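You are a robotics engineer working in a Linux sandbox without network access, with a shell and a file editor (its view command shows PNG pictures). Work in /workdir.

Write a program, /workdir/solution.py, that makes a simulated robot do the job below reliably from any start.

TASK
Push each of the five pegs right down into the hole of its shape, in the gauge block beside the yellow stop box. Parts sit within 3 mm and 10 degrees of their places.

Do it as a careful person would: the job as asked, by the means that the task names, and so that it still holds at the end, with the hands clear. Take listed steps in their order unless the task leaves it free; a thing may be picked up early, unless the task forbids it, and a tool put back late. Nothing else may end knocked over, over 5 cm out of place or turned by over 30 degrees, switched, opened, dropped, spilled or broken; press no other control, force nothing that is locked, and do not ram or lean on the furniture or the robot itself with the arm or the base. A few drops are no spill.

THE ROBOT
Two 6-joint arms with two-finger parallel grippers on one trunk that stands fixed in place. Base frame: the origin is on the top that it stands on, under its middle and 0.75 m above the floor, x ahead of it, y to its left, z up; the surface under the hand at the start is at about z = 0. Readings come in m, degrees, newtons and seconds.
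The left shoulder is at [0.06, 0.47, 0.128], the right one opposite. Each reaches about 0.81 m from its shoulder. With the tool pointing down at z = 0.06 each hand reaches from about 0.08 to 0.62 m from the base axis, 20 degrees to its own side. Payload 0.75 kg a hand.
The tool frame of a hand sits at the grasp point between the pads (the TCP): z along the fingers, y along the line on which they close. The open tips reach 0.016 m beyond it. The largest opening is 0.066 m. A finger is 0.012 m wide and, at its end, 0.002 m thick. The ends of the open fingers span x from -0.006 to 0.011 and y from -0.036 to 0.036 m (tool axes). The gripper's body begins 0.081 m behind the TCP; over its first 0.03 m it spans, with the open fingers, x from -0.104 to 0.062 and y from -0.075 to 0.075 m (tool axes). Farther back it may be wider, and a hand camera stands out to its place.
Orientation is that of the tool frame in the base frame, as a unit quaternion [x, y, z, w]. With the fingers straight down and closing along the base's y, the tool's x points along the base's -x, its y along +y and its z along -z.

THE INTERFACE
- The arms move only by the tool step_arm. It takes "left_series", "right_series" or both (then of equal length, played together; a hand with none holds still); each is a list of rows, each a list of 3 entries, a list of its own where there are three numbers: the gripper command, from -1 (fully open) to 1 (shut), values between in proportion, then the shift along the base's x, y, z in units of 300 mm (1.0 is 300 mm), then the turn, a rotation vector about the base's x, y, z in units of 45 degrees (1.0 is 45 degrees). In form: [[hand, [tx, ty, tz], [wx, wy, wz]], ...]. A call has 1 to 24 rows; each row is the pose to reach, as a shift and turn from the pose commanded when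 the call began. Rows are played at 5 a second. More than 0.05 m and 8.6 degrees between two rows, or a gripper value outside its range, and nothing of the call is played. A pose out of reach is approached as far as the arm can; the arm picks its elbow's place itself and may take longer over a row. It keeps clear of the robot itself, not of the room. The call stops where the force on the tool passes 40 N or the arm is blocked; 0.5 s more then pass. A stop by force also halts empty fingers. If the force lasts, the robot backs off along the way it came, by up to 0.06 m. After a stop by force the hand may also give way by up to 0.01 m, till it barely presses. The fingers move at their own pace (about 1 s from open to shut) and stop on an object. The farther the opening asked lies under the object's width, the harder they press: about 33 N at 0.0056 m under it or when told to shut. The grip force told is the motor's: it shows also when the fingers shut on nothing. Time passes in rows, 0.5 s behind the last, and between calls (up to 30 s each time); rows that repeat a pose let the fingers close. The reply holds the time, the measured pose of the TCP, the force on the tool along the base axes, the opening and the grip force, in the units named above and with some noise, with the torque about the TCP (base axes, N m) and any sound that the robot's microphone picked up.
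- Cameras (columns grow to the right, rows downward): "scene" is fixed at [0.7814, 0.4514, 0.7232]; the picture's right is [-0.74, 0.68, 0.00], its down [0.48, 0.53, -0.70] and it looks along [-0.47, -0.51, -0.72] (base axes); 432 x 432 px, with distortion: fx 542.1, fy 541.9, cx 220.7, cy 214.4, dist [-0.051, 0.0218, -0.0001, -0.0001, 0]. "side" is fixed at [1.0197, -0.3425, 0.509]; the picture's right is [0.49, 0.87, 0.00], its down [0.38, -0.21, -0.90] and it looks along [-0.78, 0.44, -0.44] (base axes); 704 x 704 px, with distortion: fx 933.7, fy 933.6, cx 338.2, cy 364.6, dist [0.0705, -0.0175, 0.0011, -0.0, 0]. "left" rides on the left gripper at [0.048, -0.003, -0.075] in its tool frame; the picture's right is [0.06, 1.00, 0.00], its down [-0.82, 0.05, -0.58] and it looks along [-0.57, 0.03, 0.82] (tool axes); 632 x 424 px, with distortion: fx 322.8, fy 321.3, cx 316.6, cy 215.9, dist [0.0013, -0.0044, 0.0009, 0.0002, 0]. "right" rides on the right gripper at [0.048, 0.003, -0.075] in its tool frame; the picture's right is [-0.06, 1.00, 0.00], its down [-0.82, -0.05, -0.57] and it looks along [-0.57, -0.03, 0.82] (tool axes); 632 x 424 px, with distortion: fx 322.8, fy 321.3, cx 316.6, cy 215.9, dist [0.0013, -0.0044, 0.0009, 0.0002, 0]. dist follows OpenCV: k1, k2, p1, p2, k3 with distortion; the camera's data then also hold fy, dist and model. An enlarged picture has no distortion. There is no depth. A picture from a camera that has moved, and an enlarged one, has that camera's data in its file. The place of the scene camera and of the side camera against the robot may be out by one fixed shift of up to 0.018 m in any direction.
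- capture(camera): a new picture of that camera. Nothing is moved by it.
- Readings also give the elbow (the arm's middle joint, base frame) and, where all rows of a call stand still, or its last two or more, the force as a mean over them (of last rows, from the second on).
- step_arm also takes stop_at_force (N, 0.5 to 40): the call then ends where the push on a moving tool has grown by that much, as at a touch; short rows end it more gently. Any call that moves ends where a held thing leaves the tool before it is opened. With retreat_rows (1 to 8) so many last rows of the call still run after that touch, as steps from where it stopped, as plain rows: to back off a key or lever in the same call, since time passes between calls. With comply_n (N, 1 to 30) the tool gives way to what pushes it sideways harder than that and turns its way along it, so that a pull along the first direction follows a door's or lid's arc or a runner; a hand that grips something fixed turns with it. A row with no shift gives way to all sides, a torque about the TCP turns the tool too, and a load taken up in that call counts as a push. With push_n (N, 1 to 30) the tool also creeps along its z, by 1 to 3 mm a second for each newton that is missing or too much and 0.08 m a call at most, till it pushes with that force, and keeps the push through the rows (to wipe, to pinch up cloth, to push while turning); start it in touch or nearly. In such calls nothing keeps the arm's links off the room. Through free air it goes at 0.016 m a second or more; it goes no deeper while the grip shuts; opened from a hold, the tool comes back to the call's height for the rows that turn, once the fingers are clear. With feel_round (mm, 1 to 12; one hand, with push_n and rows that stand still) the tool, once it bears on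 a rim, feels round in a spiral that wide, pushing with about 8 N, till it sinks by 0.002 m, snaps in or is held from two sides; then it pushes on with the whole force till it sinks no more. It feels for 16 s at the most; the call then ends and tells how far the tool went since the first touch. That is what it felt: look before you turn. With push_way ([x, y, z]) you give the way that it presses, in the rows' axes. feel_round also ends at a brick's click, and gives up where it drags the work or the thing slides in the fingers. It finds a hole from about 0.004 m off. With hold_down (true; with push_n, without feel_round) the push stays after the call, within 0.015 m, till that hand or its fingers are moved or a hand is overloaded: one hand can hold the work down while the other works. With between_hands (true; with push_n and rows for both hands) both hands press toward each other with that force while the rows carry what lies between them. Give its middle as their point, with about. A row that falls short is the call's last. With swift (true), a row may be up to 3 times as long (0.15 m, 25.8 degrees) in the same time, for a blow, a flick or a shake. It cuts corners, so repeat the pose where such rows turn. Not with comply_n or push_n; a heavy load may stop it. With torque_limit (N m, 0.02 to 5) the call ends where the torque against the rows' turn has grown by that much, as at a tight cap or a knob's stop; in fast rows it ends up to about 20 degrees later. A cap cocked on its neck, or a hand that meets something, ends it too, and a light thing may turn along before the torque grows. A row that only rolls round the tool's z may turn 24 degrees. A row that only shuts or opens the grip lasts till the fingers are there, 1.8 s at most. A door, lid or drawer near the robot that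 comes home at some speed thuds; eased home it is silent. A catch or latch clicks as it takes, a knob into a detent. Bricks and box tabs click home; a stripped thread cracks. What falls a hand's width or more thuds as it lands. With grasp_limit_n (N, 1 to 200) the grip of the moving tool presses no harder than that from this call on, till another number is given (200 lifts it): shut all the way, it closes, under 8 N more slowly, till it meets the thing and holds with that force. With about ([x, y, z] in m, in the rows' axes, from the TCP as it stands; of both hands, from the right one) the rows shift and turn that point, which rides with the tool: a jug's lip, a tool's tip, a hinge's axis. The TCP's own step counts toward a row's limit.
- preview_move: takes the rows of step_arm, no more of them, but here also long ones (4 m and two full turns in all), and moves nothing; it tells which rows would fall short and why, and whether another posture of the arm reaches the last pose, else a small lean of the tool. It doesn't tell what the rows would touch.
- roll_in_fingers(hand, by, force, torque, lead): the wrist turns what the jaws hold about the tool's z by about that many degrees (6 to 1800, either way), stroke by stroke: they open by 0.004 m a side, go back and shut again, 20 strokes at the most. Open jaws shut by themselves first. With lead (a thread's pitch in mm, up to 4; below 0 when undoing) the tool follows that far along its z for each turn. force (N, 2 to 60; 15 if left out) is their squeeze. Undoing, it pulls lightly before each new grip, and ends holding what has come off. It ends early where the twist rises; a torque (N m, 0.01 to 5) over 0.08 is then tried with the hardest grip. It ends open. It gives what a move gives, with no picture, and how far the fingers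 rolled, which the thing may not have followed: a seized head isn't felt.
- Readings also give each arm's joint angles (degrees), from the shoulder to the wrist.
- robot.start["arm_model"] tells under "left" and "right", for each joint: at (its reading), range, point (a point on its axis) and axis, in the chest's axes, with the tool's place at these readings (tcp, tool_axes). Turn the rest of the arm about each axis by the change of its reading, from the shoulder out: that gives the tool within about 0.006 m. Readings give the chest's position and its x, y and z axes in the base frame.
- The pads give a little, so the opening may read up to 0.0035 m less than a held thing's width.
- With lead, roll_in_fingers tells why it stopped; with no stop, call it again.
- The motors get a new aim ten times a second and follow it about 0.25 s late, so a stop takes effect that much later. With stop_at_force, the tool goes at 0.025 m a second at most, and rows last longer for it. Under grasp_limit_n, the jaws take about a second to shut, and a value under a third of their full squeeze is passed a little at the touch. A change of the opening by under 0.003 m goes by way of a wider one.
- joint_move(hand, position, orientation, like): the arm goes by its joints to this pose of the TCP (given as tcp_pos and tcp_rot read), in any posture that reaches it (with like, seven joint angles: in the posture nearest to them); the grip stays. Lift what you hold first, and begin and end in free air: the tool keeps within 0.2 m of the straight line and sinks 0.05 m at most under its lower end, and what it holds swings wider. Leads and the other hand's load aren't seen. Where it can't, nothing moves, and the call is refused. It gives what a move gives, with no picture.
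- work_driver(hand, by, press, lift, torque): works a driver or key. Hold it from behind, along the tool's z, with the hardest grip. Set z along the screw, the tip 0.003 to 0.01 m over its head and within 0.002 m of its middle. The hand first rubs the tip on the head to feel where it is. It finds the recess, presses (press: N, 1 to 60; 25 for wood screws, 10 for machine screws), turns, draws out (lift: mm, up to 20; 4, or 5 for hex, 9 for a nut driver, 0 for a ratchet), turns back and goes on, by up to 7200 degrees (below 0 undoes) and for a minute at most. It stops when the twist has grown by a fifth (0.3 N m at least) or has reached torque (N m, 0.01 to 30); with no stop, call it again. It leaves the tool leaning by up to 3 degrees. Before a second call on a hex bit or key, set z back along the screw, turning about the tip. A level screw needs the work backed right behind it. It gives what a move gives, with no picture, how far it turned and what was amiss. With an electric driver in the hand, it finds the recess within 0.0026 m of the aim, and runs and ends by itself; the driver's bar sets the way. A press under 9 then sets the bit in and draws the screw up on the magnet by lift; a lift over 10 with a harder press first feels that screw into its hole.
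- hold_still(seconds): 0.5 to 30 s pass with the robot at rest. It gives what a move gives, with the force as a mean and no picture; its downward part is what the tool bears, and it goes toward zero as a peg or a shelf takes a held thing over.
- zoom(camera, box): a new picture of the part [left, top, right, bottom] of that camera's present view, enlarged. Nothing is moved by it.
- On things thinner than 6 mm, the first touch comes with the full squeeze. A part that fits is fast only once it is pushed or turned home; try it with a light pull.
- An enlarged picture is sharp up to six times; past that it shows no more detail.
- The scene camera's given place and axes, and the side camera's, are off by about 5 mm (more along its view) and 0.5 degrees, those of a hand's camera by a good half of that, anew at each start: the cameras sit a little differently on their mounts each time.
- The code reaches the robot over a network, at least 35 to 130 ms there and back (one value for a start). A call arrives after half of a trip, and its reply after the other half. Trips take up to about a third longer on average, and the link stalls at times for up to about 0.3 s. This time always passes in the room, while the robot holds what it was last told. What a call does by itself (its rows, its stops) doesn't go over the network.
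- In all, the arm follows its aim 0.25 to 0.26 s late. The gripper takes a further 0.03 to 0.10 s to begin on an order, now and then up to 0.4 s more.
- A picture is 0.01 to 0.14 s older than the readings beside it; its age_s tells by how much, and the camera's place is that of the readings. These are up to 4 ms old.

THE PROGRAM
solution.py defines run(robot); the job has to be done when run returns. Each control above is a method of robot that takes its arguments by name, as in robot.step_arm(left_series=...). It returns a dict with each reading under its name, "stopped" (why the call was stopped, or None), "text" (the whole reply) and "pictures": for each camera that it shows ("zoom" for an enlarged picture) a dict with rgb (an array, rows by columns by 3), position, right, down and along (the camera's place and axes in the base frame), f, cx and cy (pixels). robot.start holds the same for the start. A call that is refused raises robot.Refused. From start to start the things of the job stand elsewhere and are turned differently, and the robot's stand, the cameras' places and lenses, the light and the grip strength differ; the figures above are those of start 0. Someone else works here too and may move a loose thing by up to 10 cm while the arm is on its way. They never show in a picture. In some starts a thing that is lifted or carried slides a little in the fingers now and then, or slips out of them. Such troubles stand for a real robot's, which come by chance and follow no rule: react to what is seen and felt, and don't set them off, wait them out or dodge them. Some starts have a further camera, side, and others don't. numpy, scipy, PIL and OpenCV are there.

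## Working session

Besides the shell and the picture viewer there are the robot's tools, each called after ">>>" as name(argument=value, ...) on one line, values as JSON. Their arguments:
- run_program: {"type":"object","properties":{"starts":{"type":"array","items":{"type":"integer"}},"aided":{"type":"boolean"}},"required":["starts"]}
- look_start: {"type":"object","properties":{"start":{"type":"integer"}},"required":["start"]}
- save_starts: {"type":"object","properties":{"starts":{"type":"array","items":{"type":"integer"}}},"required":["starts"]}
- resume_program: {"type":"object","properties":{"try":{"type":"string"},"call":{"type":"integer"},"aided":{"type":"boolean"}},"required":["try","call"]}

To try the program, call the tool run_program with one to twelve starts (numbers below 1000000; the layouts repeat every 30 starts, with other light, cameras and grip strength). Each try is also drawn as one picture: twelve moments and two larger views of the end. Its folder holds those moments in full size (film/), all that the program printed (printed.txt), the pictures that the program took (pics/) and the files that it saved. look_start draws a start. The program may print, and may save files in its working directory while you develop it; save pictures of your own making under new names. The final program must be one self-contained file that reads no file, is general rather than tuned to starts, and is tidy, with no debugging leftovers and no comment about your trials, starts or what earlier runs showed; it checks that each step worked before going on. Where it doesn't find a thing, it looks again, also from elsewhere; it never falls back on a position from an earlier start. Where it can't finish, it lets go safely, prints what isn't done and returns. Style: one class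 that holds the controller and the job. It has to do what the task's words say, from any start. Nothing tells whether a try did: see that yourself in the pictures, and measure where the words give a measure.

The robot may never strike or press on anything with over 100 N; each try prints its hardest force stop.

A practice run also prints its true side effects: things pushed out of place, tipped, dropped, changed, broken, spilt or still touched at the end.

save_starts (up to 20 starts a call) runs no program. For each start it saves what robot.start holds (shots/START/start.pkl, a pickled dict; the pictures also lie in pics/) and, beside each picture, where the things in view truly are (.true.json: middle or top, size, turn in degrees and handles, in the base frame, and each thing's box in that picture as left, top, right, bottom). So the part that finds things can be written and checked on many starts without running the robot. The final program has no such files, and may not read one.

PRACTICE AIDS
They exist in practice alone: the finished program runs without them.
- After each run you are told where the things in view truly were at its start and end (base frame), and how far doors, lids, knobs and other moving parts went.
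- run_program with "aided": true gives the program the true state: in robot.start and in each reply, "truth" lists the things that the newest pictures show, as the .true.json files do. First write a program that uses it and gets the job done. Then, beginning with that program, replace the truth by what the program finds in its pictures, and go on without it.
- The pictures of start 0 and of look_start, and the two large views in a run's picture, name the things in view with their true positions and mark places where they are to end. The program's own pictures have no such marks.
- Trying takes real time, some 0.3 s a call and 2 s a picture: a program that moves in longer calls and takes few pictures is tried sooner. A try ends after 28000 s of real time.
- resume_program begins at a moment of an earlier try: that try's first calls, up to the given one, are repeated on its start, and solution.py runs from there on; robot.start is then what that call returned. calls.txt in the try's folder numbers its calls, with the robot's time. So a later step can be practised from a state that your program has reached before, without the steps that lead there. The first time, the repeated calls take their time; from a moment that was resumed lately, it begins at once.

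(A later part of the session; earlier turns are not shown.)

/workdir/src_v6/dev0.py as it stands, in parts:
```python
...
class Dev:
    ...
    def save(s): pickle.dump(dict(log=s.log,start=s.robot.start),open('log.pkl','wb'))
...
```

>>> run_program(starts=[3506,3539,4001,4033,4064,4095,4127,4158,4189,4221,4253,4285])

```text
start 3506: the program ran to its end; ended at 486 s after 292 calls; force stops 0; side effects: none; picture: runs/023_start3506/film.png
truly, at the start (base frame, m): gauge block middle [0.465, 0.136, 0.044], turned -10.0 degrees; triangular peg middle [0.328, -0.125, 0.028], turned -131.0 degrees; square peg middle [0.22, 0.067, 0.028], turned -54.0 degrees; hexagonal peg middle [0.281, -0.209, 0.028], turned -172.0 degrees; half-round peg middle [0.209, -0.02, 0.028], turned 140.0 degrees; flat peg middle [0.28, -0.05, 0.032], turned -90.0 degrees; peg rack middle [0.28, -0.05, 0.007], turned -90.0 degrees; yellow box stop release knob middle [0.44, 0.361, 0.124], turned to -0.0 degrees (shut 0.0, open 40.0); green practice cube middle [0.243, 0.297, 0.018], turned -88.0 degrees; hex key middle [0.245, 0.19, 0.003], turned -86.0 degrees; black practice cube middle [0.281, 0.335, 0.018], turned -89.0 degrees; blue practice cube middle [0.243, 0.335, 0.018], turned -90.0 degrees; yellow stop box middle [0.44, 0.368, 0.073], turned -90.0 degrees; cube tray middle [0.262, 0.335, 0.008], turned -90.0 degrees; yellow practice cube middle [0.281, 0.373, 0.018], turned -91.0 degrees; red practice cube middle [0.243, 0.373, 0.018], turned -92.0 degrees
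truly, at the end (base frame, m): gauge block middle [0.465, 0.136, 0.044], turned -10.0 degrees; triangular peg middle [0.379, 0.156, 0.066], turned -90.0 degrees; square peg middle [0.422, 0.144, 0.066], turned -64.0 degrees; hexagonal peg middle [0.466, 0.136, 0.066], turned -110.0 degrees; half-round peg middle [0.509, 0.129, 0.066], turned 60.0 degrees; flat peg middle [0.552, 0.121, 0.066], turned -66.0 degrees; thumb screw middle [0.275, 0.484, 0.015], turned -90.0 degrees; thumb screw middle [0.275, 0.52, 0.015], turned -90.0 degrees; yellow box stop release knob middle [0.44, 0.361, 0.124], turned to -0.0 degrees (shut 0.0, open 40.0); thumb screw middle [0.275, 0.448, 0.015], turned -90.0 degrees; yellow practice cube middle [0.281, 0.373, 0.018], turned -91.0 degrees; red practice cube middle [0.243, 0.373, 0.018], turned -92.0 degrees; yellow stop box middle [0.44, 0.368, 0.073], turned -90.0 degrees; black practice cube middle [0.281, 0.335, 0.018], turned -89.0 degrees; blue practice cube middle [0.243, 0.335, 0.018], turned -90.0 degrees; cube tray middle [0.262, 0.335, 0.008], turned -90.0 degrees
truly, parts that move: yellow box stop release knob turns from 0 (shut) to 40 (open) degrees: -0 at the start, -0 to -0 on the way, -0 at the end; yellow box stop button slides from 0 (shut) to 5 (open) mm: -0 at the start, -0 to -0 on the way, -0 at the end; turntable power switch turns from 0 (shut) to 60 (open) degrees: 0 at the start, 0 to 0 on the way, 0 at the end; turntable disc turns from 0 (shut) to 360 (open) degrees: 0 at the start, 0 to 0 on the way, 0 at the end; turntable mode switch turns from 0 (shut) to 60 (open) degrees: 0 at the start, 0 to 0 on the way, 0 at the end; turntable speed switch turns from 0 (shut) to 60 (open) degrees: 0 at the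 start, 0 to 0 on the way, 0 at the end
All five pegs are right down.

start 3539: the program ran to its end; ended at 630 s after 366 calls; force stops 0; side effects: none; picture: runs/023_start3539/film.png
truly, at the start (base frame, m): gauge block middle [0.578, 0.156, 0.044], turned 126.0 degrees; triangular peg middle [0.25, -0.107, 0.032], turned -86.0 degrees; square peg middle [0.223, 0.102, 0.028], turned -141.0 degrees; hexagonal peg middle [0.318, -0.186, 0.028], turned 12.0 degrees; half-round peg middle [0.32, 0.009, 0.028], turned 0.0 degrees; flat peg middle [0.247, -0.061, 0.032], turned -86.0 degrees; peg rack middle [0.247, -0.061, 0.007], turned -86.0 degrees; yellow box stop release knob middle [0.454, 0.36, 0.124], turned to -0.0 degrees (shut 0.0, open 40.0); yellow box stop button middle [0.454, 0.36, 0.112], slid to -0.0 (shut 0.0, open 0.005); green practice cube middle [0.243, 0.297, 0.018], turned -88.0 degrees; hex key middle [0.245, 0.19, 0.003], turned -86.0 degrees; black practice cube middle [0.281, 0.335, 0.018], turned -89.0 degrees; blue practice cube middle [0.243, 0.335, 0.018], turned -90.0 degrees; yellow stop box middle [0.454, 0.367, 0.073], turned -92.0 degrees; cube tray middle [0.262, 0.335, 0.008], turned -90.0 degrees; yellow practice cube middle [0.281, 0.373, 0.018], turned -91.0 degrees
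truly, at the end (base frame, m): gauge block middle [0.578, 0.156, 0.044], turned 126.0 degrees; triangular peg middle [0.629, 0.089, 0.066], turned -74.0 degrees; square peg middle [0.604, 0.12, 0.066], turned -109.0 degrees; hexagonal peg middle [0.578, 0.156, 0.066], turned 87.0 degrees; half-round peg middle [0.552, 0.191, 0.066], turned -163.0 degrees; flat peg middle [0.526, 0.227, 0.066], turned -108.0 degrees; thumb screw middle [0.275, 0.484, 0.015], turned -90.0 degrees; thumb screw middle [0.275, 0.52, 0.015], turned -90.0 degrees; thumb screw middle [0.275, 0.448, 0.015], turned -90.0 degrees; yellow box stop release knob middle [0.454, 0.36, 0.124], turned to -0.0 degrees (shut 0.0, open 40.0); yellow box stop button middle [0.454, 0.36, 0.112], slid to -0.0 (shut 0.0, open 0.005); yellow practice cube middle [0.281, 0.373, 0.018], turned -91.0 degrees; red practice cube middle [0.243, 0.373, 0.018], turned -92.0 degrees; black practice cube middle [0.281, 0.335, 0.018], turned -89.0 degrees; blue practice cube middle [0.243, 0.335, 0.018], turned -90.0 degrees; yellow stop box middle [0.454, 0.367, 0.073], turned -92.0 degrees
truly, parts that move: yellow box stop release knob turns from 0 (shut) to 40 (open) degrees: -0 at the start, -0 to -0 on the way, -0 at the end; yellow box stop button slides from 0 (shut) to 5 (open) mm: -0 at the start, -0 to -0 on the way, -0 at the end; laptop enter key slides from 0 (shut) to 1 (open) mm: -0 at the start, -0 to -0 on the way, -0 at the end; laptop lid turns from 0 (shut) to 113 (open) degrees: 113.1 at the start, 113.1 to 113.1 on the way, 113.1 at the end; laptop power key slides from 0 (shut) to 1 (open) mm: -0 at the start, -0 to -0 on the way, -0 at the end
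Trouble: the hexagonal peg slipped out of the fingers
All five pegs are right down.

start 4001: the program ran to its end; ended at 582 s after 341 calls; force stops 0; side effects: none; picture: runs/023_start4001/film.png
truly, at the start (base frame, m): gauge block middle [0.542, 0.074, 0.044], turned -20.0 degrees; triangular peg middle [0.28, -0.096, 0.032], turned -90.0 degrees; square peg middle [0.222, 0.1, 0.028], turned 20.0 degrees; hexagonal peg middle [0.305, -0.21, 0.028], turned 93.0 degrees; half-round peg middle [0.321, 0.053, 0.028], turned 34.0 degrees; flat peg middle [0.28, -0.05, 0.032], turned -90.0 degrees; yellow box stop release knob middle [0.448, 0.303, 0.124], turned to -0.0 degrees (shut 0.0, open 40.0); peg rack middle [0.28, -0.05, 0.007], turned -90.0 degrees; hex key middle [0.245, 0.19, 0.003], turned -86.0 degrees; yellow stop box middle [0.448, 0.31, 0.073], turned -85.0 degrees; green practice cube middle [0.243, 0.297, 0.018], turned -88.0 degrees; black practice cube middle [0.281, 0.335, 0.018], turned -89.0 degrees; blue practice cube middle [0.243, 0.335, 0.018], turned -90.0 degrees; cube tray middle [0.262, 0.335, 0.008], turned -90.0 degrees; yellow practice cube middle [0.281, 0.373, 0.018], turned -91.0 degrees; red practice cube middle [0.243, 0.373, 0.018], turned -92.0 degrees
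truly, at the end (base frame, m): gauge block middle [0.542, 0.074, 0.044], turned -20.0 degrees; triangular peg middle [0.461, 0.107, 0.066], turned -100.0 degrees; square peg middle [0.501, 0.088, 0.066], turned 15.0 degrees; hexagonal peg middle [0.542, 0.073, 0.066], turned 60.0 degrees; half-round peg middle [0.584, 0.059, 0.066], turned 49.0 degrees; flat peg middle [0.625, 0.044, 0.066], turned -76.0 degrees; thumb screw middle [0.275, 0.484, 0.015], turned -90.0 degrees; thumb screw middle [0.275, 0.52, 0.015], turned -90.0 degrees; thumb screw middle [0.275, 0.448, 0.015], turned -90.0 degrees; yellow practice cube middle [0.281, 0.373, 0.018], turned -91.0 degrees; red practice cube middle [0.243, 0.373, 0.018], turned -92.0 degrees; black practice cube middle [0.281, 0.335, 0.018], turned -89.0 degrees; yellow box stop release knob middle [0.448, 0.303, 0.124], turned to -0.0 degrees (shut 0.0, open 40.0); blue practice cube middle [0.243, 0.335, 0.018], turned -90.0 degrees; cube tray middle [0.262, 0.335, 0.008], turned -90.0 degrees; green practice cube middle [0.243, 0.297, 0.018], turned -88.0 degrees
truly, parts that move: yellow box stop release knob turns from 0 (shut) to 40 (open) degrees: -0 at the start, -0 to -0 on the way, -0 at the end; laptop lid turns from 0 (shut) to 113 (open) degrees: 113.1 at the start, 113.1 to 113.1 on the way, 113.1 at the end; turntable disc turns from 0 (shut) to 360 (open) degrees: 0 at the start, 0 to 0 on the way, 0 at the end; turntable power switch turns from 0 (shut) to 60 (open) degrees: 0 at the start, 0 to 0 on the way, 0 at the end; laptop power key slides from 0 (shut) to 1 (open) mm: -0 at the start, -0 to -0 on the way, -0 at the end; turntable speed switch turns from 0 (shut) to 60 (open) degrees: 0 at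 the start, 0 to 0 on the way, 0 at the end; mouse wheel turns from 0 (shut) to 360 (open) degrees: -0 at the start, -0 to -0 on the way, -0 at the end; laptop enter key slides from 0 (shut) to 1 (open) mm: -0 at the start, -0 to -0 on the way, -0 at the end
All five pegs are right down.

start 4033: the program ran to its end; ended at 572 s after 350 calls; force stops 0; side effects: none; picture: runs/023_start4033/film.png
truly, at the start (base frame, m): gauge block middle [0.519, 0.128, 0.044], turned -66.0 degrees; triangular peg middle [0.224, -0.146, 0.028], turned -5.0 degrees; square peg middle [0.223, 0.075, 0.028], turned -63.0 degrees; hexagonal peg middle [0.317, -0.2, 0.028], turned 144.0 degrees; half-round peg middle [0.228, 0.009, 0.028], turned 5.0 degrees; flat peg middle [0.28, -0.05, 0.032], turned -90.0 degrees; peg rack middle [0.28, -0.05, 0.007], turned -90.0 degrees; yellow box stop release knob middle [0.437, 0.315, 0.124], turned to -0.0 degrees (shut 0.0, open 40.0); yellow box stop button middle [0.437, 0.315, 0.112], slid to -0.0 (shut 0.0, open 0.005); yellow stop box middle [0.437, 0.322, 0.073], turned -87.0 degrees; green practice cube middle [0.243, 0.297, 0.018], turned -88.0 degrees; hex key middle [0.245, 0.19, 0.003], turned -86.0 degrees; black practice cube middle [0.281, 0.335, 0.018], turned -89.0 degrees; blue practice cube middle [0.243, 0.335, 0.018], turned -90.0 degrees; cube tray middle [0.262, 0.335, 0.008], turned -90.0 degrees; yellow practice cube middle [0.281, 0.373, 0.018], turned -91.0 degrees
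truly, at the end (base frame, m): gauge block middle [0.52, 0.127, 0.044], turned -66.0 degrees; triangular peg middle [0.484, 0.203, 0.066], turned 94.0 degrees; square peg middle [0.502, 0.168, 0.066], turned -31.0 degrees; hexagonal peg middle [0.52, 0.127, 0.066], turned -168.0 degrees; half-round peg middle [0.537, 0.087, 0.066], turned 3.0 degrees; flat peg middle [0.555, 0.047, 0.066], turned -121.0 degrees; thumb screw middle [0.275, 0.484, 0.015], turned -90.0 degrees; thumb screw middle [0.275, 0.52, 0.015], turned -90.0 degrees; thumb screw middle [0.275, 0.448, 0.015], turned -90.0 degrees; yellow practice cube middle [0.281, 0.373, 0.018], turned -91.0 degrees; red practice cube middle [0.243, 0.373, 0.018], turned -92.0 degrees; yellow box stop release knob middle [0.437, 0.315, 0.124], turned to -0.0 degrees (shut 0.0, open 40.0); yellow box stop button middle [0.437, 0.315, 0.112], slid to -0.0 (shut 0.0, open 0.005); black practice cube middle [0.281, 0.335, 0.018], turned -89.0 degrees; blue practice cube middle [0.243, 0.335, 0.018], turned -90.0 degrees; cube tray middle [0.262, 0.335, 0.008], turned -90.0 degrees
truly, parts that move: yellow box stop release knob turns from 0 (shut) to 40 (open) degrees: -0 at the start, -0 to -0 on the way, -0 at the end; yellow box stop button slides from 0 (shut) to 5 (open) mm: -0 at the start, -0 to -0 on the way, -0 at the end; turntable power switch turns from 0 (shut) to 60 (open) degrees: 0 at the start, 0 to 0 on the way, 0 at the end; laptop lid turns from 0 (shut) to 113 (open) degrees: 113.1 at the start, 113.1 to 113.1 on the way, 113.1 at the end; turntable disc turns from 0 (shut) to 360 (open) degrees: 0 at the start, 0 to 0 on the way, 0 at the end; turntable mode switch turns from 0 (shut) to 60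 (open) degrees: 0 at the start, 0 to 0 on the way, 0 at the end; turntable speed switch turns from 0 (shut) to 60 (open) degrees: 0 at the start, 0 to 0 on the way, 0 at the end; laptop enter key slides from 0 (shut) to 1 (open) mm: -0 at the start, -0 to -0 on the way, -0 at the end
Trouble: the hexagonal peg slipped out of the fingers
All five pegs are right down.

start 4064: the program ran to its end; ended at 602 s after 363 calls; force stops 0; side effects: none; picture: runs/023_start4064/film.png
truly, at the start (base frame, m): gauge block middle [0.591, 0.106, 0.044], turned 79.0 degrees; triangular peg middle [0.21, -0.15, 0.028], turned 62.0 degrees; square peg middle [0.255, 0.091, 0.028], turned 30.0 degrees; hexagonal peg middle [0.227, -0.202, 0.028], turned 53.0 degrees; half-round peg middle [0.298, 0.02, 0.032], turned -87.0 degrees; flat peg middle [0.301, -0.03, 0.032], turned -87.0 degrees; yellow box stop release knob middle [0.449, 0.358, 0.124], turned to -0.0 degrees (shut 0.0, open 40.0); yellow box stop button middle [0.449, 0.358, 0.112], slid to -0.0 (shut 0.0, open 0.005); yellow stop box middle [0.449, 0.365, 0.073], turned -91.0 degrees; peg rack middle [0.301, -0.03, 0.007], turned -87.0 degrees; black practice cube middle [0.281, 0.335, 0.018], turned -89.0 degrees; green practice cube middle [0.243, 0.297, 0.018], turned -88.0 degrees; blue practice cube middle [0.243, 0.335, 0.018], turned -90.0 degrees; hex key middle [0.245, 0.19, 0.003], turned -86.0 degrees; yellow practice cube middle [0.281, 0.373, 0.018], turned -91.0 degrees; cube tray middle [0.262, 0.335, 0.008], turned -90.0 degrees
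truly, at the end (base frame, m): gauge block middle [0.592, 0.106, 0.044], turned 79.0 degrees; triangular peg middle [0.577, 0.016, 0.066], turned 119.0 degrees; square peg middle [0.583, 0.063, 0.066], turned 114.0 degrees; hexagonal peg middle [0.592, 0.106, 0.066], turned 99.0 degrees; half-round peg middle [0.6, 0.149, 0.066], turned 149.0 degrees; flat peg middle [0.609, 0.193, 0.066], turned 25.0 degrees; thumb screw middle [0.275, 0.484, 0.015], turned -90.0 degrees; thumb screw middle [0.275, 0.52, 0.015], turned -90.0 degrees; thumb screw middle [0.275, 0.448, 0.015], turned -90.0 degrees; yellow box stop release knob middle [0.449, 0.358, 0.124], turned to -0.0 degrees (shut 0.0, open 40.0); yellow box stop button middle [0.449, 0.358, 0.112], slid to -0.0 (shut 0.0, open 0.005); yellow practice cube middle [0.281, 0.373, 0.018], turned -91.0 degrees; red practice cube middle [0.243, 0.373, 0.018], turned -92.0 degrees; black practice cube middle [0.281, 0.335, 0.018], turned -89.0 degrees; blue practice cube middle [0.243, 0.335, 0.018], turned -90.0 degrees; yellow stop box middle [0.449, 0.365, 0.073], turned -91.0 degrees
truly, parts that move: yellow box stop release knob turns from 0 (shut) to 40 (open) degrees: -0 at the start, -0 to -0 on the way, -0 at the end; yellow box stop button slides from 0 (shut) to 5 (open) mm: -0 at the start, -0 to -0 on the way, -0 at the end; laptop enter key slides from 0 (shut) to 1 (open) mm: -0 at the start, -0 to -0 on the way, -0 at the end; turntable disc turns from 0 (shut) to 360 (open) degrees: 0 at the start, 0 to 0 on the way, 0 at the end; mouse wheel turns from 0 (shut) to 360 (open) degrees: -0 at the start, -0 to -0 on the way, -0 at the end
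All five pegs are right down.

start 4095: the program ran to its end; ended at 550 s after 328 calls; force stops 0; side effects: none; picture: runs/023_start4095/film.png
truly, at the start (base frame, m): gauge block middle [0.577, 0.086, 0.044], turned -128.0 degrees; triangular peg middle [0.221, -0.066, 0.028], turned 34.0 degrees; square peg middle [0.215, 0.05, 0.028], turned 84.0 degrees; hexagonal peg middle [0.336, -0.17, 0.028], turned 99.0 degrees; half-round peg middle [0.336, -0.041, 0.028], turned -114.0 degrees; flat peg middle [0.28, -0.05, 0.032], turned -90.0 degrees; yellow box stop release knob middle [0.454, 0.308, 0.124], turned to -0.0 degrees (shut 0.0, open 40.0); yellow box stop button middle [0.454, 0.308, 0.112], slid to -0.0 (shut 0.0, open 0.005); hex key middle [0.245, 0.19, 0.003], turned -86.0 degrees; yellow stop box middle [0.454, 0.315, 0.073], turned -88.0 degrees; green practice cube middle [0.243, 0.297, 0.018], turned -88.0 degrees; peg rack middle [0.28, -0.05, 0.007], turned -90.0 degrees; black practice cube middle [0.281, 0.335, 0.018], turned -89.0 degrees; blue practice cube middle [0.243, 0.335, 0.018], turned -90.0 degrees; cube tray middle [0.262, 0.335, 0.008], turned -90.0 degrees; yellow practice cube middle [0.281, 0.373, 0.018], turned -91.0 degrees
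truly, at the end (base frame, m): gauge block middle [0.578, 0.086, 0.044], turned -128.0 degrees; triangular peg middle [0.629, 0.153, 0.066], turned 32.0 degrees; square peg middle [0.605, 0.121, 0.066], turned 177.0 degrees; hexagonal peg middle [0.578, 0.086, 0.066], turned 132.0 degrees; half-round peg middle [0.551, 0.051, 0.066], turned -58.0 degrees; flat peg middle [0.523, 0.017, 0.066], turned -3.0 degrees; thumb screw middle [0.275, 0.484, 0.015], turned -90.0 degrees; thumb screw middle [0.275, 0.52, 0.015], turned -90.0 degrees; thumb screw middle [0.275, 0.448, 0.015], turned -90.0 degrees; yellow practice cube middle [0.281, 0.373, 0.018], turned -91.0 degrees; red practice cube middle [0.243, 0.373, 0.018], turned -92.0 degrees; black practice cube middle [0.281, 0.335, 0.018], turned -89.0 degrees; blue practice cube middle [0.243, 0.335, 0.018], turned -90.0 degrees; yellow box stop release knob middle [0.454, 0.308, 0.124], turned to -0.0 degrees (shut 0.0, open 40.0); yellow box stop button middle [0.454, 0.308, 0.112], slid to -0.0 (shut 0.0, open 0.005); cube tray middle [0.262, 0.335, 0.008], turned -90.0 degrees
truly, parts that move: yellow box stop release knob turns from 0 (shut) to 40 (open) degrees: -0 at the start, -0 to -0 on the way, -0 at the end; yellow box stop button slides from 0 (shut) to 5 (open) mm: -0 at the start, -0 to -0 on the way, -0 at the end; laptop lid turns from 0 (shut) to 113 (open) degrees: 113.1 at the start, 113.1 to 113.1 on the way, 113.1 at the end; laptop enter key slides from 0 (shut) to 1 (open) mm: -0 at the start, -0 to -0 on the way, -0 at the end; turntable disc turns from 0 (shut) to 360 (open) degrees: 0 at the start, 0 to 0 on the way, 0 at the end; laptop power key slides from 0 (shut) to 1 (open) mm: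 -0 at the start, -0 to -0 on the way, -0 at the end
All five pegs are right down.

start 4127: the program ran to its end; ended at 607 s after 369 calls; force stops 0; side effects: none; picture: runs/023_start4127/film.png
truly, at the start (base frame, m): gauge block middle [0.602, 0.149, 0.044], turned 13.0 degrees; triangular peg middle [0.28, -0.096, 0.032], turned -90.0 degrees; square peg middle [0.346, -0.033, 0.028], turned -139.0 degrees; hexagonal peg middle [0.216, -0.122, 0.028], turned -158.0 degrees; half-round peg middle [0.228, -0.034, 0.028], turned 70.0 degrees; flat peg middle [0.28, -0.05, 0.032], turned -90.0 degrees; peg rack middle [0.28, -0.05, 0.007], turned -90.0 degrees; hex key middle [0.245, 0.19, 0.003], turned -86.0 degrees; green practice cube middle [0.243, 0.297, 0.018], turned -88.0 degrees; yellow box stop release knob middle [0.482, 0.352, 0.124], turned to -0.0 degrees (shut 0.0, open 40.0); black practice cube middle [0.281, 0.335, 0.018], turned -89.0 degrees; yellow box stop button middle [0.482, 0.352, 0.112], slid to -0.0 (shut 0.0, open 0.005); blue practice cube middle [0.243, 0.335, 0.018], turned -90.0 degrees; cube tray middle [0.262, 0.335, 0.008], turned -90.0 degrees; yellow practice cube middle [0.281, 0.373, 0.018], turned -91.0 degrees; yellow stop box middle [0.482, 0.359, 0.073], turned -93.0 degrees
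truly, at the end (base frame, m): gauge block middle [0.602, 0.149, 0.044], turned 13.0 degrees; triangular peg middle [0.515, 0.133, 0.066], turned -67.0 degrees; square peg middle [0.559, 0.139, 0.066], turned -132.0 degrees; hexagonal peg middle [0.602, 0.149, 0.066], turned -147.0 degrees; half-round peg middle [0.645, 0.159, 0.066], turned 83.0 degrees; flat peg middle [0.688, 0.169, 0.066], turned -42.0 degrees; thumb screw middle [0.275, 0.484, 0.015], turned -90.0 degrees; thumb screw middle [0.275, 0.52, 0.015], turned -90.0 degrees; thumb screw middle [0.275, 0.448, 0.015], turned -90.0 degrees; yellow practice cube middle [0.281, 0.373, 0.018], turned -91.0 degrees; red practice cube middle [0.243, 0.373, 0.018], turned -92.0 degrees; yellow box stop release knob middle [0.482, 0.352, 0.124], turned to -0.0 degrees (shut 0.0, open 40.0); black practice cube middle [0.281, 0.335, 0.018], turned -89.0 degrees; blue practice cube middle [0.243, 0.335, 0.018], turned -90.0 degrees; yellow box stop button middle [0.482, 0.352, 0.112], slid to -0.0 (shut 0.0, open 0.005); cube tray middle [0.262, 0.335, 0.008], turned -90.0 degrees
truly, parts that move: yellow box stop release knob turns from 0 (shut) to 40 (open) degrees: -0 at the start, -0 to -0 on the way, -0 at the end; yellow box stop button slides from 0 (shut) to 5 (open) mm: -0 at the start, -0 to -0 on the way, -0 at the end; laptop lid turns from 0 (shut) to 113 (open) degrees: 113.1 at the start, 113.1 to 113.1 on the way, 113.1 at the end; turntable power switch turns from 0 (shut) to 60 (open) degrees: 0 at the start, 0 to 0 on the way, 0 at the end; turntable disc turns from 0 (shut) to 360 (open) degrees: 0 at the start, 0 to 0 on the way, 0 at the end; turntable mode switch turns from 0 (shut) to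 60 (open) degrees: 0 at the start, 0 to 0 on the way, 0 at the end; laptop enter key slides from 0 (shut) to 1 (open) mm: -0 at the start, -0 to -0 on the way, -0 at the end
Trouble: the flat peg may have been moved
All five pegs are right down.

start 4158: the program ran to its end; ended at 502 s after 314 calls; force stops 0; side effects: none; picture: runs/023_start4158/film.png
truly, at the start (base frame, m): gauge block middle [0.47, 0.165, 0.044], turned 98.0 degrees; triangular peg middle [0.227, -0.034, 0.028], turned 35.0 degrees; square peg middle [0.232, 0.088, 0.028], turned 5.0 degrees; hexagonal peg middle [0.221, -0.14, 0.028], turned -62.0 degrees; half-round peg middle [0.28, 0.0, 0.032], turned -90.0 degrees; flat peg middle [0.28, -0.05, 0.032], turned -90.0 degrees; yellow box stop release knob middle [0.423, 0.35, 0.124], turned to -0.0 degrees (shut 0.0, open 40.0); yellow stop box middle [0.423, 0.357, 0.073], turned -88.0 degrees; peg rack middle [0.28, -0.05, 0.007], turned -90.0 degrees; black practice cube middle [0.281, 0.335, 0.018], turned -89.0 degrees; green practice cube middle [0.243, 0.297, 0.018], turned -88.0 degrees; blue practice cube middle [0.243, 0.335, 0.018], turned -90.0 degrees; yellow practice cube middle [0.281, 0.373, 0.018], turned -91.0 degrees; cube tray middle [0.262, 0.335, 0.008], turned -90.0 degrees; hex key middle [0.245, 0.19, 0.003], turned -86.0 degrees; red practice cube middle [0.243, 0.373, 0.018], turned -92.0 degrees
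truly, at the end (base frame, m): gauge block middle [0.47, 0.165, 0.044], turned 98.0 degrees; triangular peg middle [0.479, 0.077, 0.066], turned 18.0 degrees; square peg middle [0.477, 0.122, 0.066], turned 43.0 degrees; hexagonal peg middle [0.47, 0.165, 0.066], turned -4.0 degrees; half-round peg middle [0.464, 0.209, 0.066], turned 169.0 degrees; flat peg middle [0.458, 0.253, 0.066], turned 43.0 degrees; yellow box stop release knob middle [0.423, 0.35, 0.124], turned to -0.0 degrees (shut 0.0, open 40.0); thumb screw middle [0.275, 0.484, 0.015], turned -90.0 degrees; thumb screw middle [0.275, 0.52, 0.015], turned -90.0 degrees; thumb screw middle [0.275, 0.448, 0.015], turned -90.0 degrees; yellow practice cube middle [0.281, 0.373, 0.018], turned -91.0 degrees; red practice cube middle [0.243, 0.373, 0.018], turned -92.0 degrees; yellow stop box middle [0.423, 0.357, 0.073], turned -88.0 degrees; black practice cube middle [0.281, 0.335, 0.018], turned -89.0 degrees; blue practice cube middle [0.243, 0.335, 0.018], turned -90.0 degrees; cube tray middle [0.262, 0.335, 0.008], turned -90.0 degrees
truly, parts that move: yellow box stop release knob turns from 0 (shut) to 40 (open) degrees: -0 at the start, -0 to -0 on the way, -0 at the end; yellow box stop button slides from 0 (shut) to 5 (open) mm: -0 at the start, -0 to -0 on the way, -0 at the end; laptop lid turns from 0 (shut) to 113 (open) degrees: 113.1 at the start, 113.1 to 113.1 on the way, 113.1 at the end; laptop enter key slides from 0 (shut) to 1 (open) mm: -0 at the start, -0 to -0 on the way, -0 at the end
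All five pegs are right down.

start 4189: the program ran to its end; ended at 483 s after 283 calls; force stops 0; side effects: none; picture: runs/023_start4189/film.png
truly, at the start (base frame, m): gauge block middle [0.463, 0.136, 0.044], turned -23.0 degrees; triangular peg middle [0.28, -0.096, 0.032], turned -90.0 degrees; square peg middle [0.237, 0.096, 0.028], turned 97.0 degrees; hexagonal peg middle [0.218, -0.2, 0.028], turned -125.0 degrees; half-round peg middle [0.222, -0.016, 0.028], turned 175.0 degrees; flat peg middle [0.28, -0.05, 0.032], turned -90.0 degrees; peg rack middle [0.28, -0.05, 0.007], turned -90.0 degrees; yellow box stop release knob middle [0.431, 0.318, 0.124], turned to -0.0 degrees (shut 0.0, open 40.0); green practice cube middle [0.243, 0.297, 0.018], turned -88.0 degrees; yellow stop box middle [0.431, 0.325, 0.073], turned -92.0 degrees; black practice cube middle [0.281, 0.335, 0.018], turned -89.0 degrees; blue practice cube middle [0.243, 0.335, 0.018], turned -90.0 degrees; hex key middle [0.245, 0.19, 0.003], turned -86.0 degrees; cube tray middle [0.262, 0.335, 0.008], turned -90.0 degrees; yellow practice cube middle [0.281, 0.373, 0.018], turned -91.0 degrees; red practice cube middle [0.243, 0.373, 0.018], turned -92.0 degrees
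truly, at the end (base frame, m): gauge block middle [0.463, 0.136, 0.044], turned -23.0 degrees; triangular peg middle [0.384, 0.174, 0.066], turned -103.0 degrees; square peg middle [0.423, 0.153, 0.066], turned 102.0 degrees; hexagonal peg middle [0.464, 0.136, 0.066], turned -63.0 degrees; half-round peg middle [0.504, 0.119, 0.066], turned 47.0 degrees; flat peg middle [0.545, 0.102, 0.066], turned -78.0 degrees; thumb screw middle [0.275, 0.484, 0.015], turned -90.0 degrees; thumb screw middle [0.275, 0.52, 0.015], turned -90.0 degrees; thumb screw middle [0.275, 0.448, 0.015], turned -90.0 degrees; yellow practice cube middle [0.281, 0.373, 0.018], turned -91.0 degrees; red practice cube middle [0.243, 0.373, 0.018], turned -92.0 degrees; yellow box stop release knob middle [0.431, 0.318, 0.124], turned to -0.0 degrees (shut 0.0, open 40.0); black practice cube middle [0.281, 0.335, 0.018], turned -89.0 degrees; blue practice cube middle [0.243, 0.335, 0.018], turned -90.0 degrees; cube tray middle [0.262, 0.335, 0.008], turned -90.0 degrees; yellow stop box middle [0.431, 0.325, 0.073], turned -92.0 degrees
truly, parts that move: yellow box stop release knob turns from 0 (shut) to 40 (open) degrees: -0 at the start, -0 to -0 on the way, -0 at the end; yellow box stop button slides from 0 (shut) to 5 (open) mm: -0 at the start, -0 to -0 on the way, -0 at the end; laptop lid turns from 0 (shut) to 113 (open) degrees: 113.1 at the start, 113.1 to 113.1 on the way, 113.1 at the end; turntable disc turns from 0 (shut) to 360 (open) degrees: 0 at the start, 0 to 0 on the way, 0 at the end; laptop enter key slides from 0 (shut) to 1 (open) mm: -0 at the start, -0 to -0 on the way, -0 at the end
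All five pegs are right down.

start 4221: the program ran to its end; ended at 681 s after 387 calls; force stops 0; side effects: none; picture: runs/023_start4221/film.png
truly, at the start (base frame, m): gauge block middle [0.537, 0.08, 0.044], turned -80.0 degrees; triangular peg middle [0.336, -0.149, 0.028], turned -120.0 degrees; square peg middle [0.327, 0.015, 0.028], turned -141.0 degrees; hexagonal peg middle [0.214, -0.202, 0.028], turned -144.0 degrees; half-round peg middle [0.226, -0.138, 0.028], turned 153.0 degrees; flat peg middle [0.28, -0.05, 0.032], turned -90.0 degrees; hex key middle [0.245, 0.19, 0.003], turned -86.0 degrees; peg rack middle [0.28, -0.05, 0.007], turned -90.0 degrees; yellow box stop release knob middle [0.457, 0.354, 0.124], turned to -0.0 degrees (shut 0.0, open 40.0); yellow box stop button middle [0.457, 0.354, 0.112], slid to -0.0 (shut 0.0, open 0.005); green practice cube middle [0.243, 0.297, 0.018], turned -88.0 degrees; black practice cube middle [0.281, 0.335, 0.018], turned -89.0 degrees; yellow stop box middle [0.457, 0.361, 0.073], turned -89.0 degrees; blue practice cube middle [0.243, 0.335, 0.018], turned -90.0 degrees; cube tray middle [0.262, 0.335, 0.008], turned -90.0 degrees; yellow practice cube middle [0.281, 0.373, 0.018], turned -91.0 degrees
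truly, at the end (base frame, m): gauge block middle [0.537, 0.08, 0.044], turned -80.0 degrees; triangular peg middle [0.518, 0.169, 0.066], turned -40.0 degrees; square peg middle [0.529, 0.124, 0.066], turned 45.0 degrees; hexagonal peg middle [0.537, 0.08, 0.066], turned -119.0 degrees; half-round peg middle [0.545, 0.037, 0.066], turned -9.0 degrees; flat peg middle [0.553, -0.006, 0.066], turned -134.0 degrees; thumb screw middle [0.275, 0.484, 0.015], turned -90.0 degrees; thumb screw middle [0.275, 0.52, 0.015], turned -90.0 degrees; thumb screw middle [0.275, 0.448, 0.015], turned -90.0 degrees; yellow box stop release knob middle [0.457, 0.354, 0.124], turned to -0.0 degrees (shut 0.0, open 40.0); yellow practice cube middle [0.281, 0.373, 0.018], turned -91.0 degrees; red practice cube middle [0.243, 0.373, 0.018], turned -92.0 degrees; yellow box stop button middle [0.457, 0.354, 0.112], slid to -0.0 (shut 0.0, open 0.005); black practice cube middle [0.281, 0.335, 0.018], turned -89.0 degrees; blue practice cube middle [0.243, 0.335, 0.018], turned -90.0 degrees; yellow stop box middle [0.457, 0.361, 0.073], turned -89.0 degrees
truly, parts that move: yellow box stop release knob turns from 0 (shut) to 40 (open) degrees: -0 at the start, -0 to -0 on the way, -0 at the end; yellow box stop button slides from 0 (shut) to 5 (open) mm: -0 at the start, -0 to -0 on the way, -0 at the end; laptop lid turns from 0 (shut) to 113 (open) degrees: 113.1 at the start, 113.1 to 113.1 on the way, 113.1 at the end; turntable disc turns from 0 (shut) to 360 (open) degrees: 0 at the start, 0 to 0 on the way, 0 at the end; mouse wheel turns from 0 (shut) to 360 (open) degrees: -0 at the start, -0 to -0 on the way, -0 at the end; laptop enter key slides from 0 (shut) to 1 (open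) mm: -0 at the start, -0 to -0 on the way, -0 at the end; turntable power switch turns from 0 (shut) to 60 (open) degrees: 0 at the start, 0 to 0 on the way, 0 at the end; turntable mode switch turns from 0 (shut) to 60 (open) degrees: 0 at the start, 0 to 0 on the way, 0 at the end
Trouble: the square peg slipped out of the fingers
All five pegs are right down.

start 4253: the program ran to its end; ended at 551 s after 321 calls; force stops 0; side effects: none; picture: runs/023_start4253/film.png
truly, at the start (base frame, m): gauge block middle [0.571, 0.076, 0.044], turned 91.0 degrees; triangular peg middle [0.222, -0.182, 0.028], turned 56.0 degrees; square peg middle [0.316, 0.049, 0.028], turned 90.0 degrees; hexagonal peg middle [0.321, -0.193, 0.028], turned 63.0 degrees; half-round peg middle [0.225, -0.088, 0.028], turned 171.0 degrees; flat peg middle [0.28, -0.05, 0.032], turned -90.0 degrees; yellow box stop release knob middle [0.449, 0.349, 0.124], turned to -0.0 degrees (shut 0.0, open 40.0); hex key middle [0.245, 0.19, 0.003], turned -86.0 degrees; yellow box stop button middle [0.449, 0.349, 0.112], slid to -0.0 (shut 0.0, open 0.005); green practice cube middle [0.243, 0.297, 0.018], turned -88.0 degrees; black practice cube middle [0.281, 0.335, 0.018], turned -89.0 degrees; yellow stop box middle [0.449, 0.356, 0.073], turned -91.0 degrees; blue practice cube middle [0.243, 0.335, 0.018], turned -90.0 degrees; peg rack middle [0.28, -0.05, 0.007], turned -90.0 degrees; cube tray middle [0.262, 0.335, 0.008], turned -90.0 degrees; yellow practice cube middle [0.281, 0.373, 0.018], turned -91.0 degrees
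truly, at the end (base frame, m): gauge block middle [0.537, 0.157, 0.044], turned 90.0 degrees; triangular peg middle [0.541, 0.065, 0.066], turned 131.0 degrees; square peg middle [0.538, 0.113, 0.066], turned 125.0 degrees; hexagonal peg middle [0.538, 0.157, 0.066], turned 51.0 degrees; half-round peg middle [0.537, 0.201, 0.066], turned 162.0 degrees; flat peg middle [0.537, 0.245, 0.066], turned 35.0 degrees; thumb screw middle [0.275, 0.484, 0.015], turned -90.0 degrees; thumb screw middle [0.275, 0.448, 0.015], turned -90.0 degrees; yellow box stop release knob middle [0.449, 0.349, 0.124], turned to -0.0 degrees (shut 0.0, open 40.0); yellow practice cube middle [0.281, 0.373, 0.018], turned -91.0 degrees; red practice cube middle [0.243, 0.373, 0.018], turned -92.0 degrees; yellow box stop button middle [0.449, 0.349, 0.112], slid to -0.0 (shut 0.0, open 0.005); black practice cube middle [0.281, 0.335, 0.018], turned -89.0 degrees; blue practice cube middle [0.243, 0.335, 0.018], turned -90.0 degrees; yellow stop box middle [0.449, 0.356, 0.073], turned -91.0 degrees; cube tray middle [0.262, 0.335, 0.008], turned -90.0 degrees
truly, parts that move: yellow box stop release knob turns from 0 (shut) to 40 (open) degrees: -0 at the start, -0 to -0 on the way, -0 at the end; yellow box stop button slides from 0 (shut) to 5 (open) mm: -0 at the start, -0 to -0 on the way, -0 at the end; turntable power switch turns from 0 (shut) to 60 (open) degrees: 0 at the start, 0 to 0 on the way, 0 at the end; laptop lid turns from 0 (shut) to 113 (open) degrees: 113.1 at the start, 113.1 to 113.1 on the way, 113.1 at the end; turntable disc turns from 0 (shut) to 360 (open) degrees: 0 at the start, 0 to 0 on the way, 0 at the end; laptop power key slides from 0 (shut) to 1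 (open) mm: -0 at the start, -0 to -0 on the way, -0 at the end; turntable mode switch turns from 0 (shut) to 60 (open) degrees: 0 at the start, 0 to 0 on the way, 0 at the end; turntable speed switch turns from 0 (shut) to 60 (open) degrees: 0 at the start, 0 to 0 on the way, 0 at the end
The gauge block has been moved.
All five pegs are right down.

start 4285: the program ran to its end; ended at 577 s after 319 calls; force stops 0; side effects: none; picture: runs/023_start4285/film.png
truly, at the start (base frame, m): gauge block middle [0.535, 0.044, 0.044], turned 118.0 degrees; triangular peg middle [0.215, -0.138, 0.028], turned -99.0 degrees; square peg middle [0.235, -0.048, 0.028], turned -96.0 degrees; hexagonal peg middle [0.223, -0.203, 0.028], turned -141.0 degrees; half-round peg middle [0.326, -0.075, 0.028], turned 39.0 degrees; flat peg middle [0.28, -0.05, 0.032], turned -90.0 degrees; yellow box stop release knob middle [0.449, 0.309, 0.124], turned to -0.0 degrees (shut 0.0, open 40.0); yellow box stop button middle [0.449, 0.309, 0.112], slid to -0.0 (shut 0.0, open 0.005); peg rack middle [0.28, -0.05, 0.007], turned -90.0 degrees; hex key middle [0.245, 0.19, 0.003], turned -86.0 degrees; yellow stop box middle [0.448, 0.316, 0.073], turned -85.0 degrees; green practice cube middle [0.243, 0.297, 0.018], turned -88.0 degrees; black practice cube middle [0.281, 0.335, 0.018], turned -89.0 degrees; blue practice cube middle [0.243, 0.335, 0.018], turned -90.0 degrees; cube tray middle [0.262, 0.335, 0.008], turned -90.0 degrees; yellow practice cube middle [0.281, 0.373, 0.018], turned -91.0 degrees
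truly, at the end (base frame, m): gauge block middle [0.536, 0.044, 0.044], turned 119.0 degrees; triangular peg middle [0.582, -0.035, 0.066], turned 159.0 degrees; square peg middle [0.557, 0.005, 0.066], turned -27.0 degrees; hexagonal peg middle [0.536, 0.043, 0.066], turned -42.0 degrees; half-round peg middle [0.515, 0.082, 0.066], turned -170.0 degrees; flat peg middle [0.494, 0.121, 0.066], turned -116.0 degrees; thumb screw middle [0.275, 0.484, 0.015], turned -90.0 degrees; thumb screw middle [0.275, 0.52, 0.015], turned -90.0 degrees; thumb screw middle [0.275, 0.448, 0.015], turned -90.0 degrees; yellow practice cube middle [0.281, 0.373, 0.018], turned -91.0 degrees; red practice cube middle [0.243, 0.373, 0.018], turned -92.0 degrees; yellow box stop release knob middle [0.449, 0.309, 0.124], turned to -0.0 degrees (shut 0.0, open 40.0); black practice cube middle [0.281, 0.335, 0.018], turned -89.0 degrees; blue practice cube middle [0.243, 0.335, 0.018], turned -90.0 degrees; yellow box stop button middle [0.449, 0.309, 0.112], slid to -0.0 (shut 0.0, open 0.005); cube tray middle [0.262, 0.335, 0.008], turned -90.0 degrees
truly, parts that move: yellow box stop release knob turns from 0 (shut) to 40 (open) degrees: -0 at the start, -0 to -0 on the way, -0 at the end; yellow box stop button slides from 0 (shut) to 5 (open) mm: -0 at the start, -0 to -0 on the way, -0 at the end; laptop lid turns from 0 (shut) to 113 (open) degrees: 113.1 at the start, 113.1 to 113.1 on the way, 113.1 at the end; laptop enter key slides from 0 (shut) to 1 (open) mm: -0 at the start, -0 to -0 on the way, -0 at the end; mouse wheel turns from 0 (shut) to 360 (open) degrees: -0 at the start, -0 to -0 on the way, -0 at the end; turntable power switch turns from 0 (shut) to 60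 (open) degrees: 0 at the start, 0 to 0 on the way, 0 at the end; turntable disc turns from 0 (shut) to 360 (open) degrees: 0 at the start, 0 to 0 on the way, 0 at the end; turntable mode switch turns from 0 (shut) to 60 (open) degrees: 0 at the start, 0 to 0 on the way, 0 at the end
All five pegs are right down.
```

```bash
cd /workdir && md5sum solution.py runs/023_start4285/solution.py && grep -n -E "^(import|from|class|def run)|print\(" solution.py && python3 - <<'E'
from PIL import Image, ImageDraw
import glob
m=Image.new('RGB',(1600,1200))
for i,r in enumerate(sorted(glob.glob('runs/023_start*'))):
    fs=sorted(glob.glob(r+'/film/*.png'));f=fs[11]
    im=Image.open(f).convert('RGB').resize((400,400));ImageDraw.Draw(im).text((4,4),r[-4:]+' '+f.split('/')[-1],fill='yellow');m.paste(im,(i%4*400,i//4*400))
print([f.split('/')[-1] for f in fs]);m.save('v/ends023.png')
E
```

```text
8109f1c3fe0c4e3ea8df1dfc6292c8b0  solution.py
8109f1c3fe0c4e3ea8df1dfc6292c8b0  runs/023_start4285/solution.py
7:from contextlib import suppress
8:from itertools import product
9:from types import SimpleNamespace as Record
11:import cv2
12:import numpy as np
13:from scipy.spatial import ConvexHull
14:from scipy.spatial.transform import Rotation
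653:class PegJob:
969:            print("The gauge block has been moved.")
1571:            print(f"Trouble: {trouble}")
1606:        print(f"Not pushed right down: the {', '.join(undone)} peg(s)." if undone else "All five pegs are right down.")
1609:def run(robot):
['00_0s.png', '01_32s.png', '02_57s.png', '03_88s.png', '04_125s.png', '05_161s.png', '06_192s.png', '07_242s.png', '08_304s.png', '09_384s.png', '10_478s.png', '11_577s.png']
```

View /workdir/v/ends023.png

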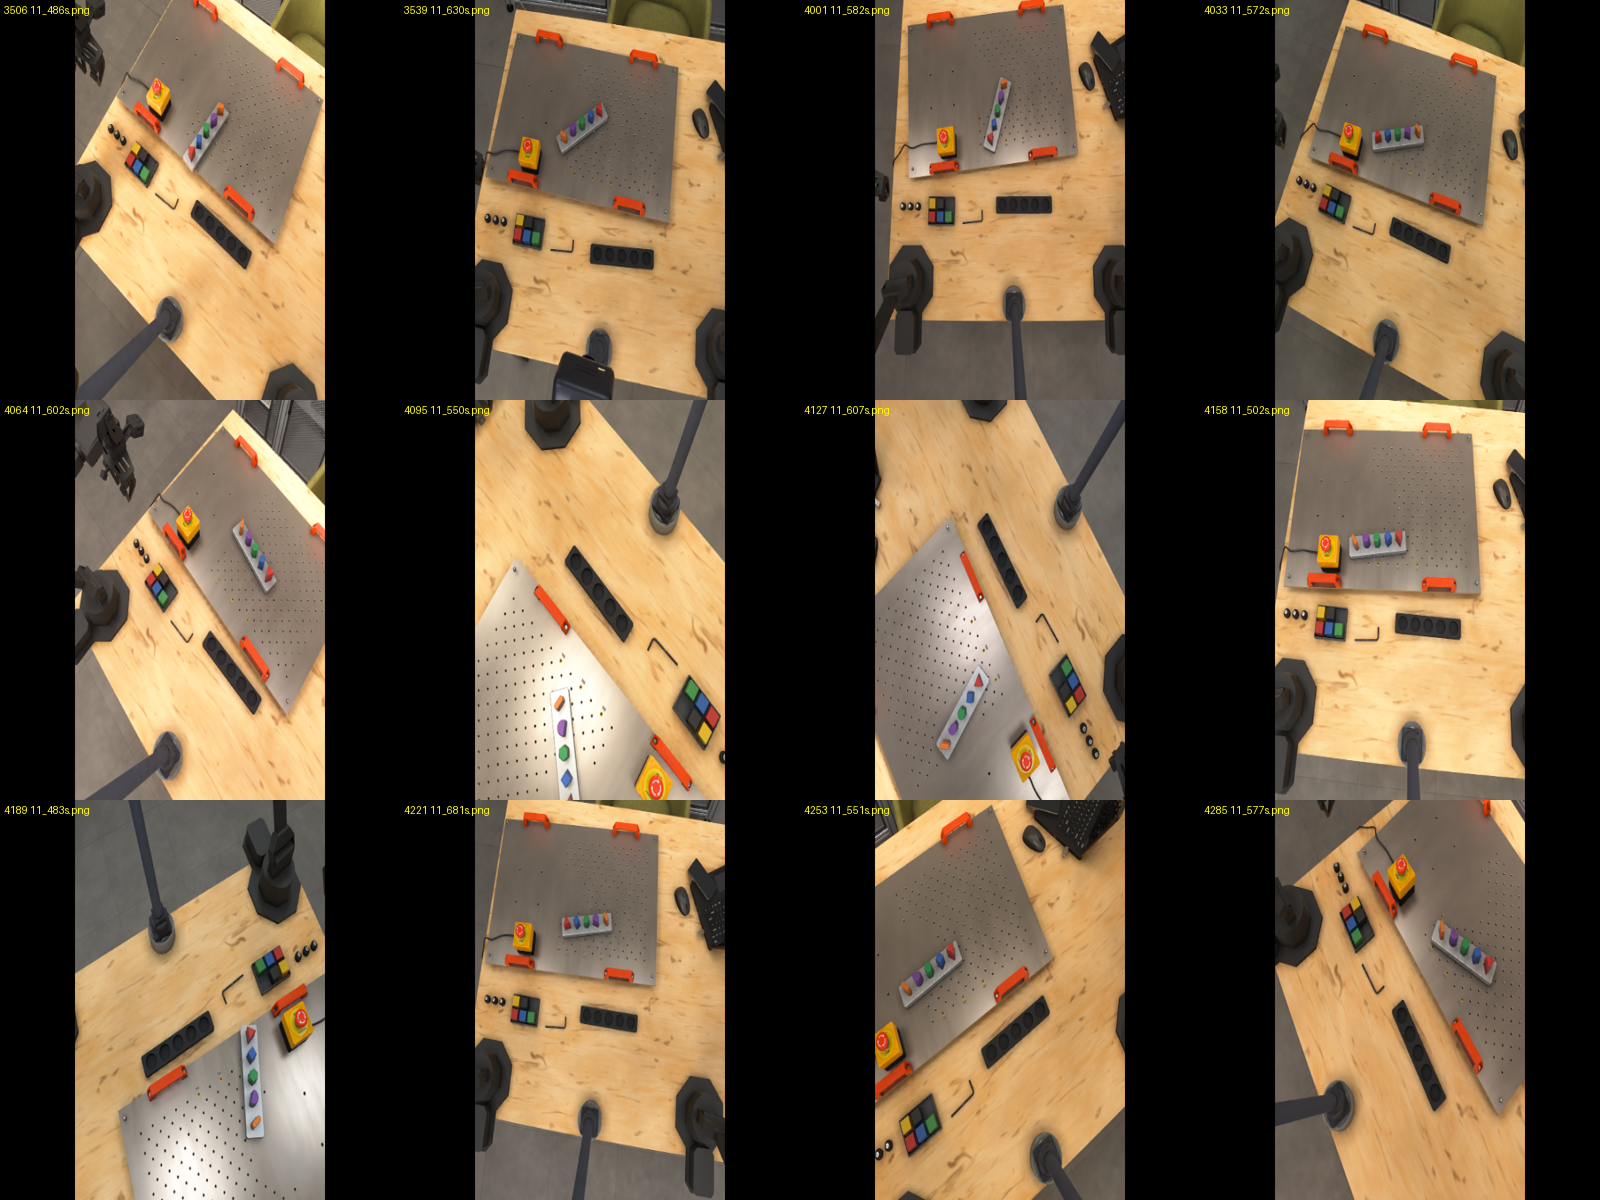

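View /workdir/runs/023_start4253/film.png

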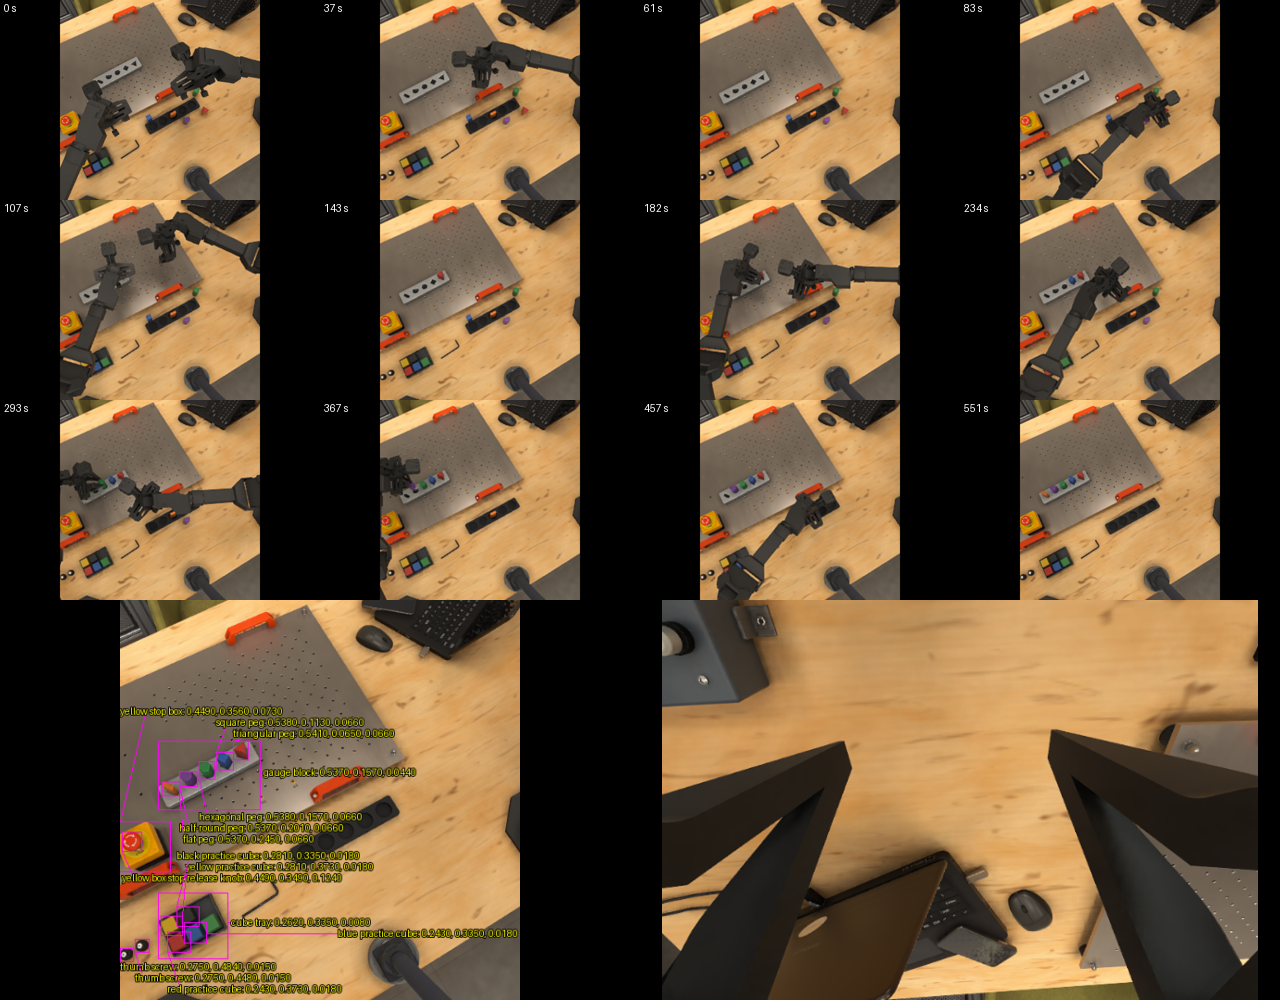

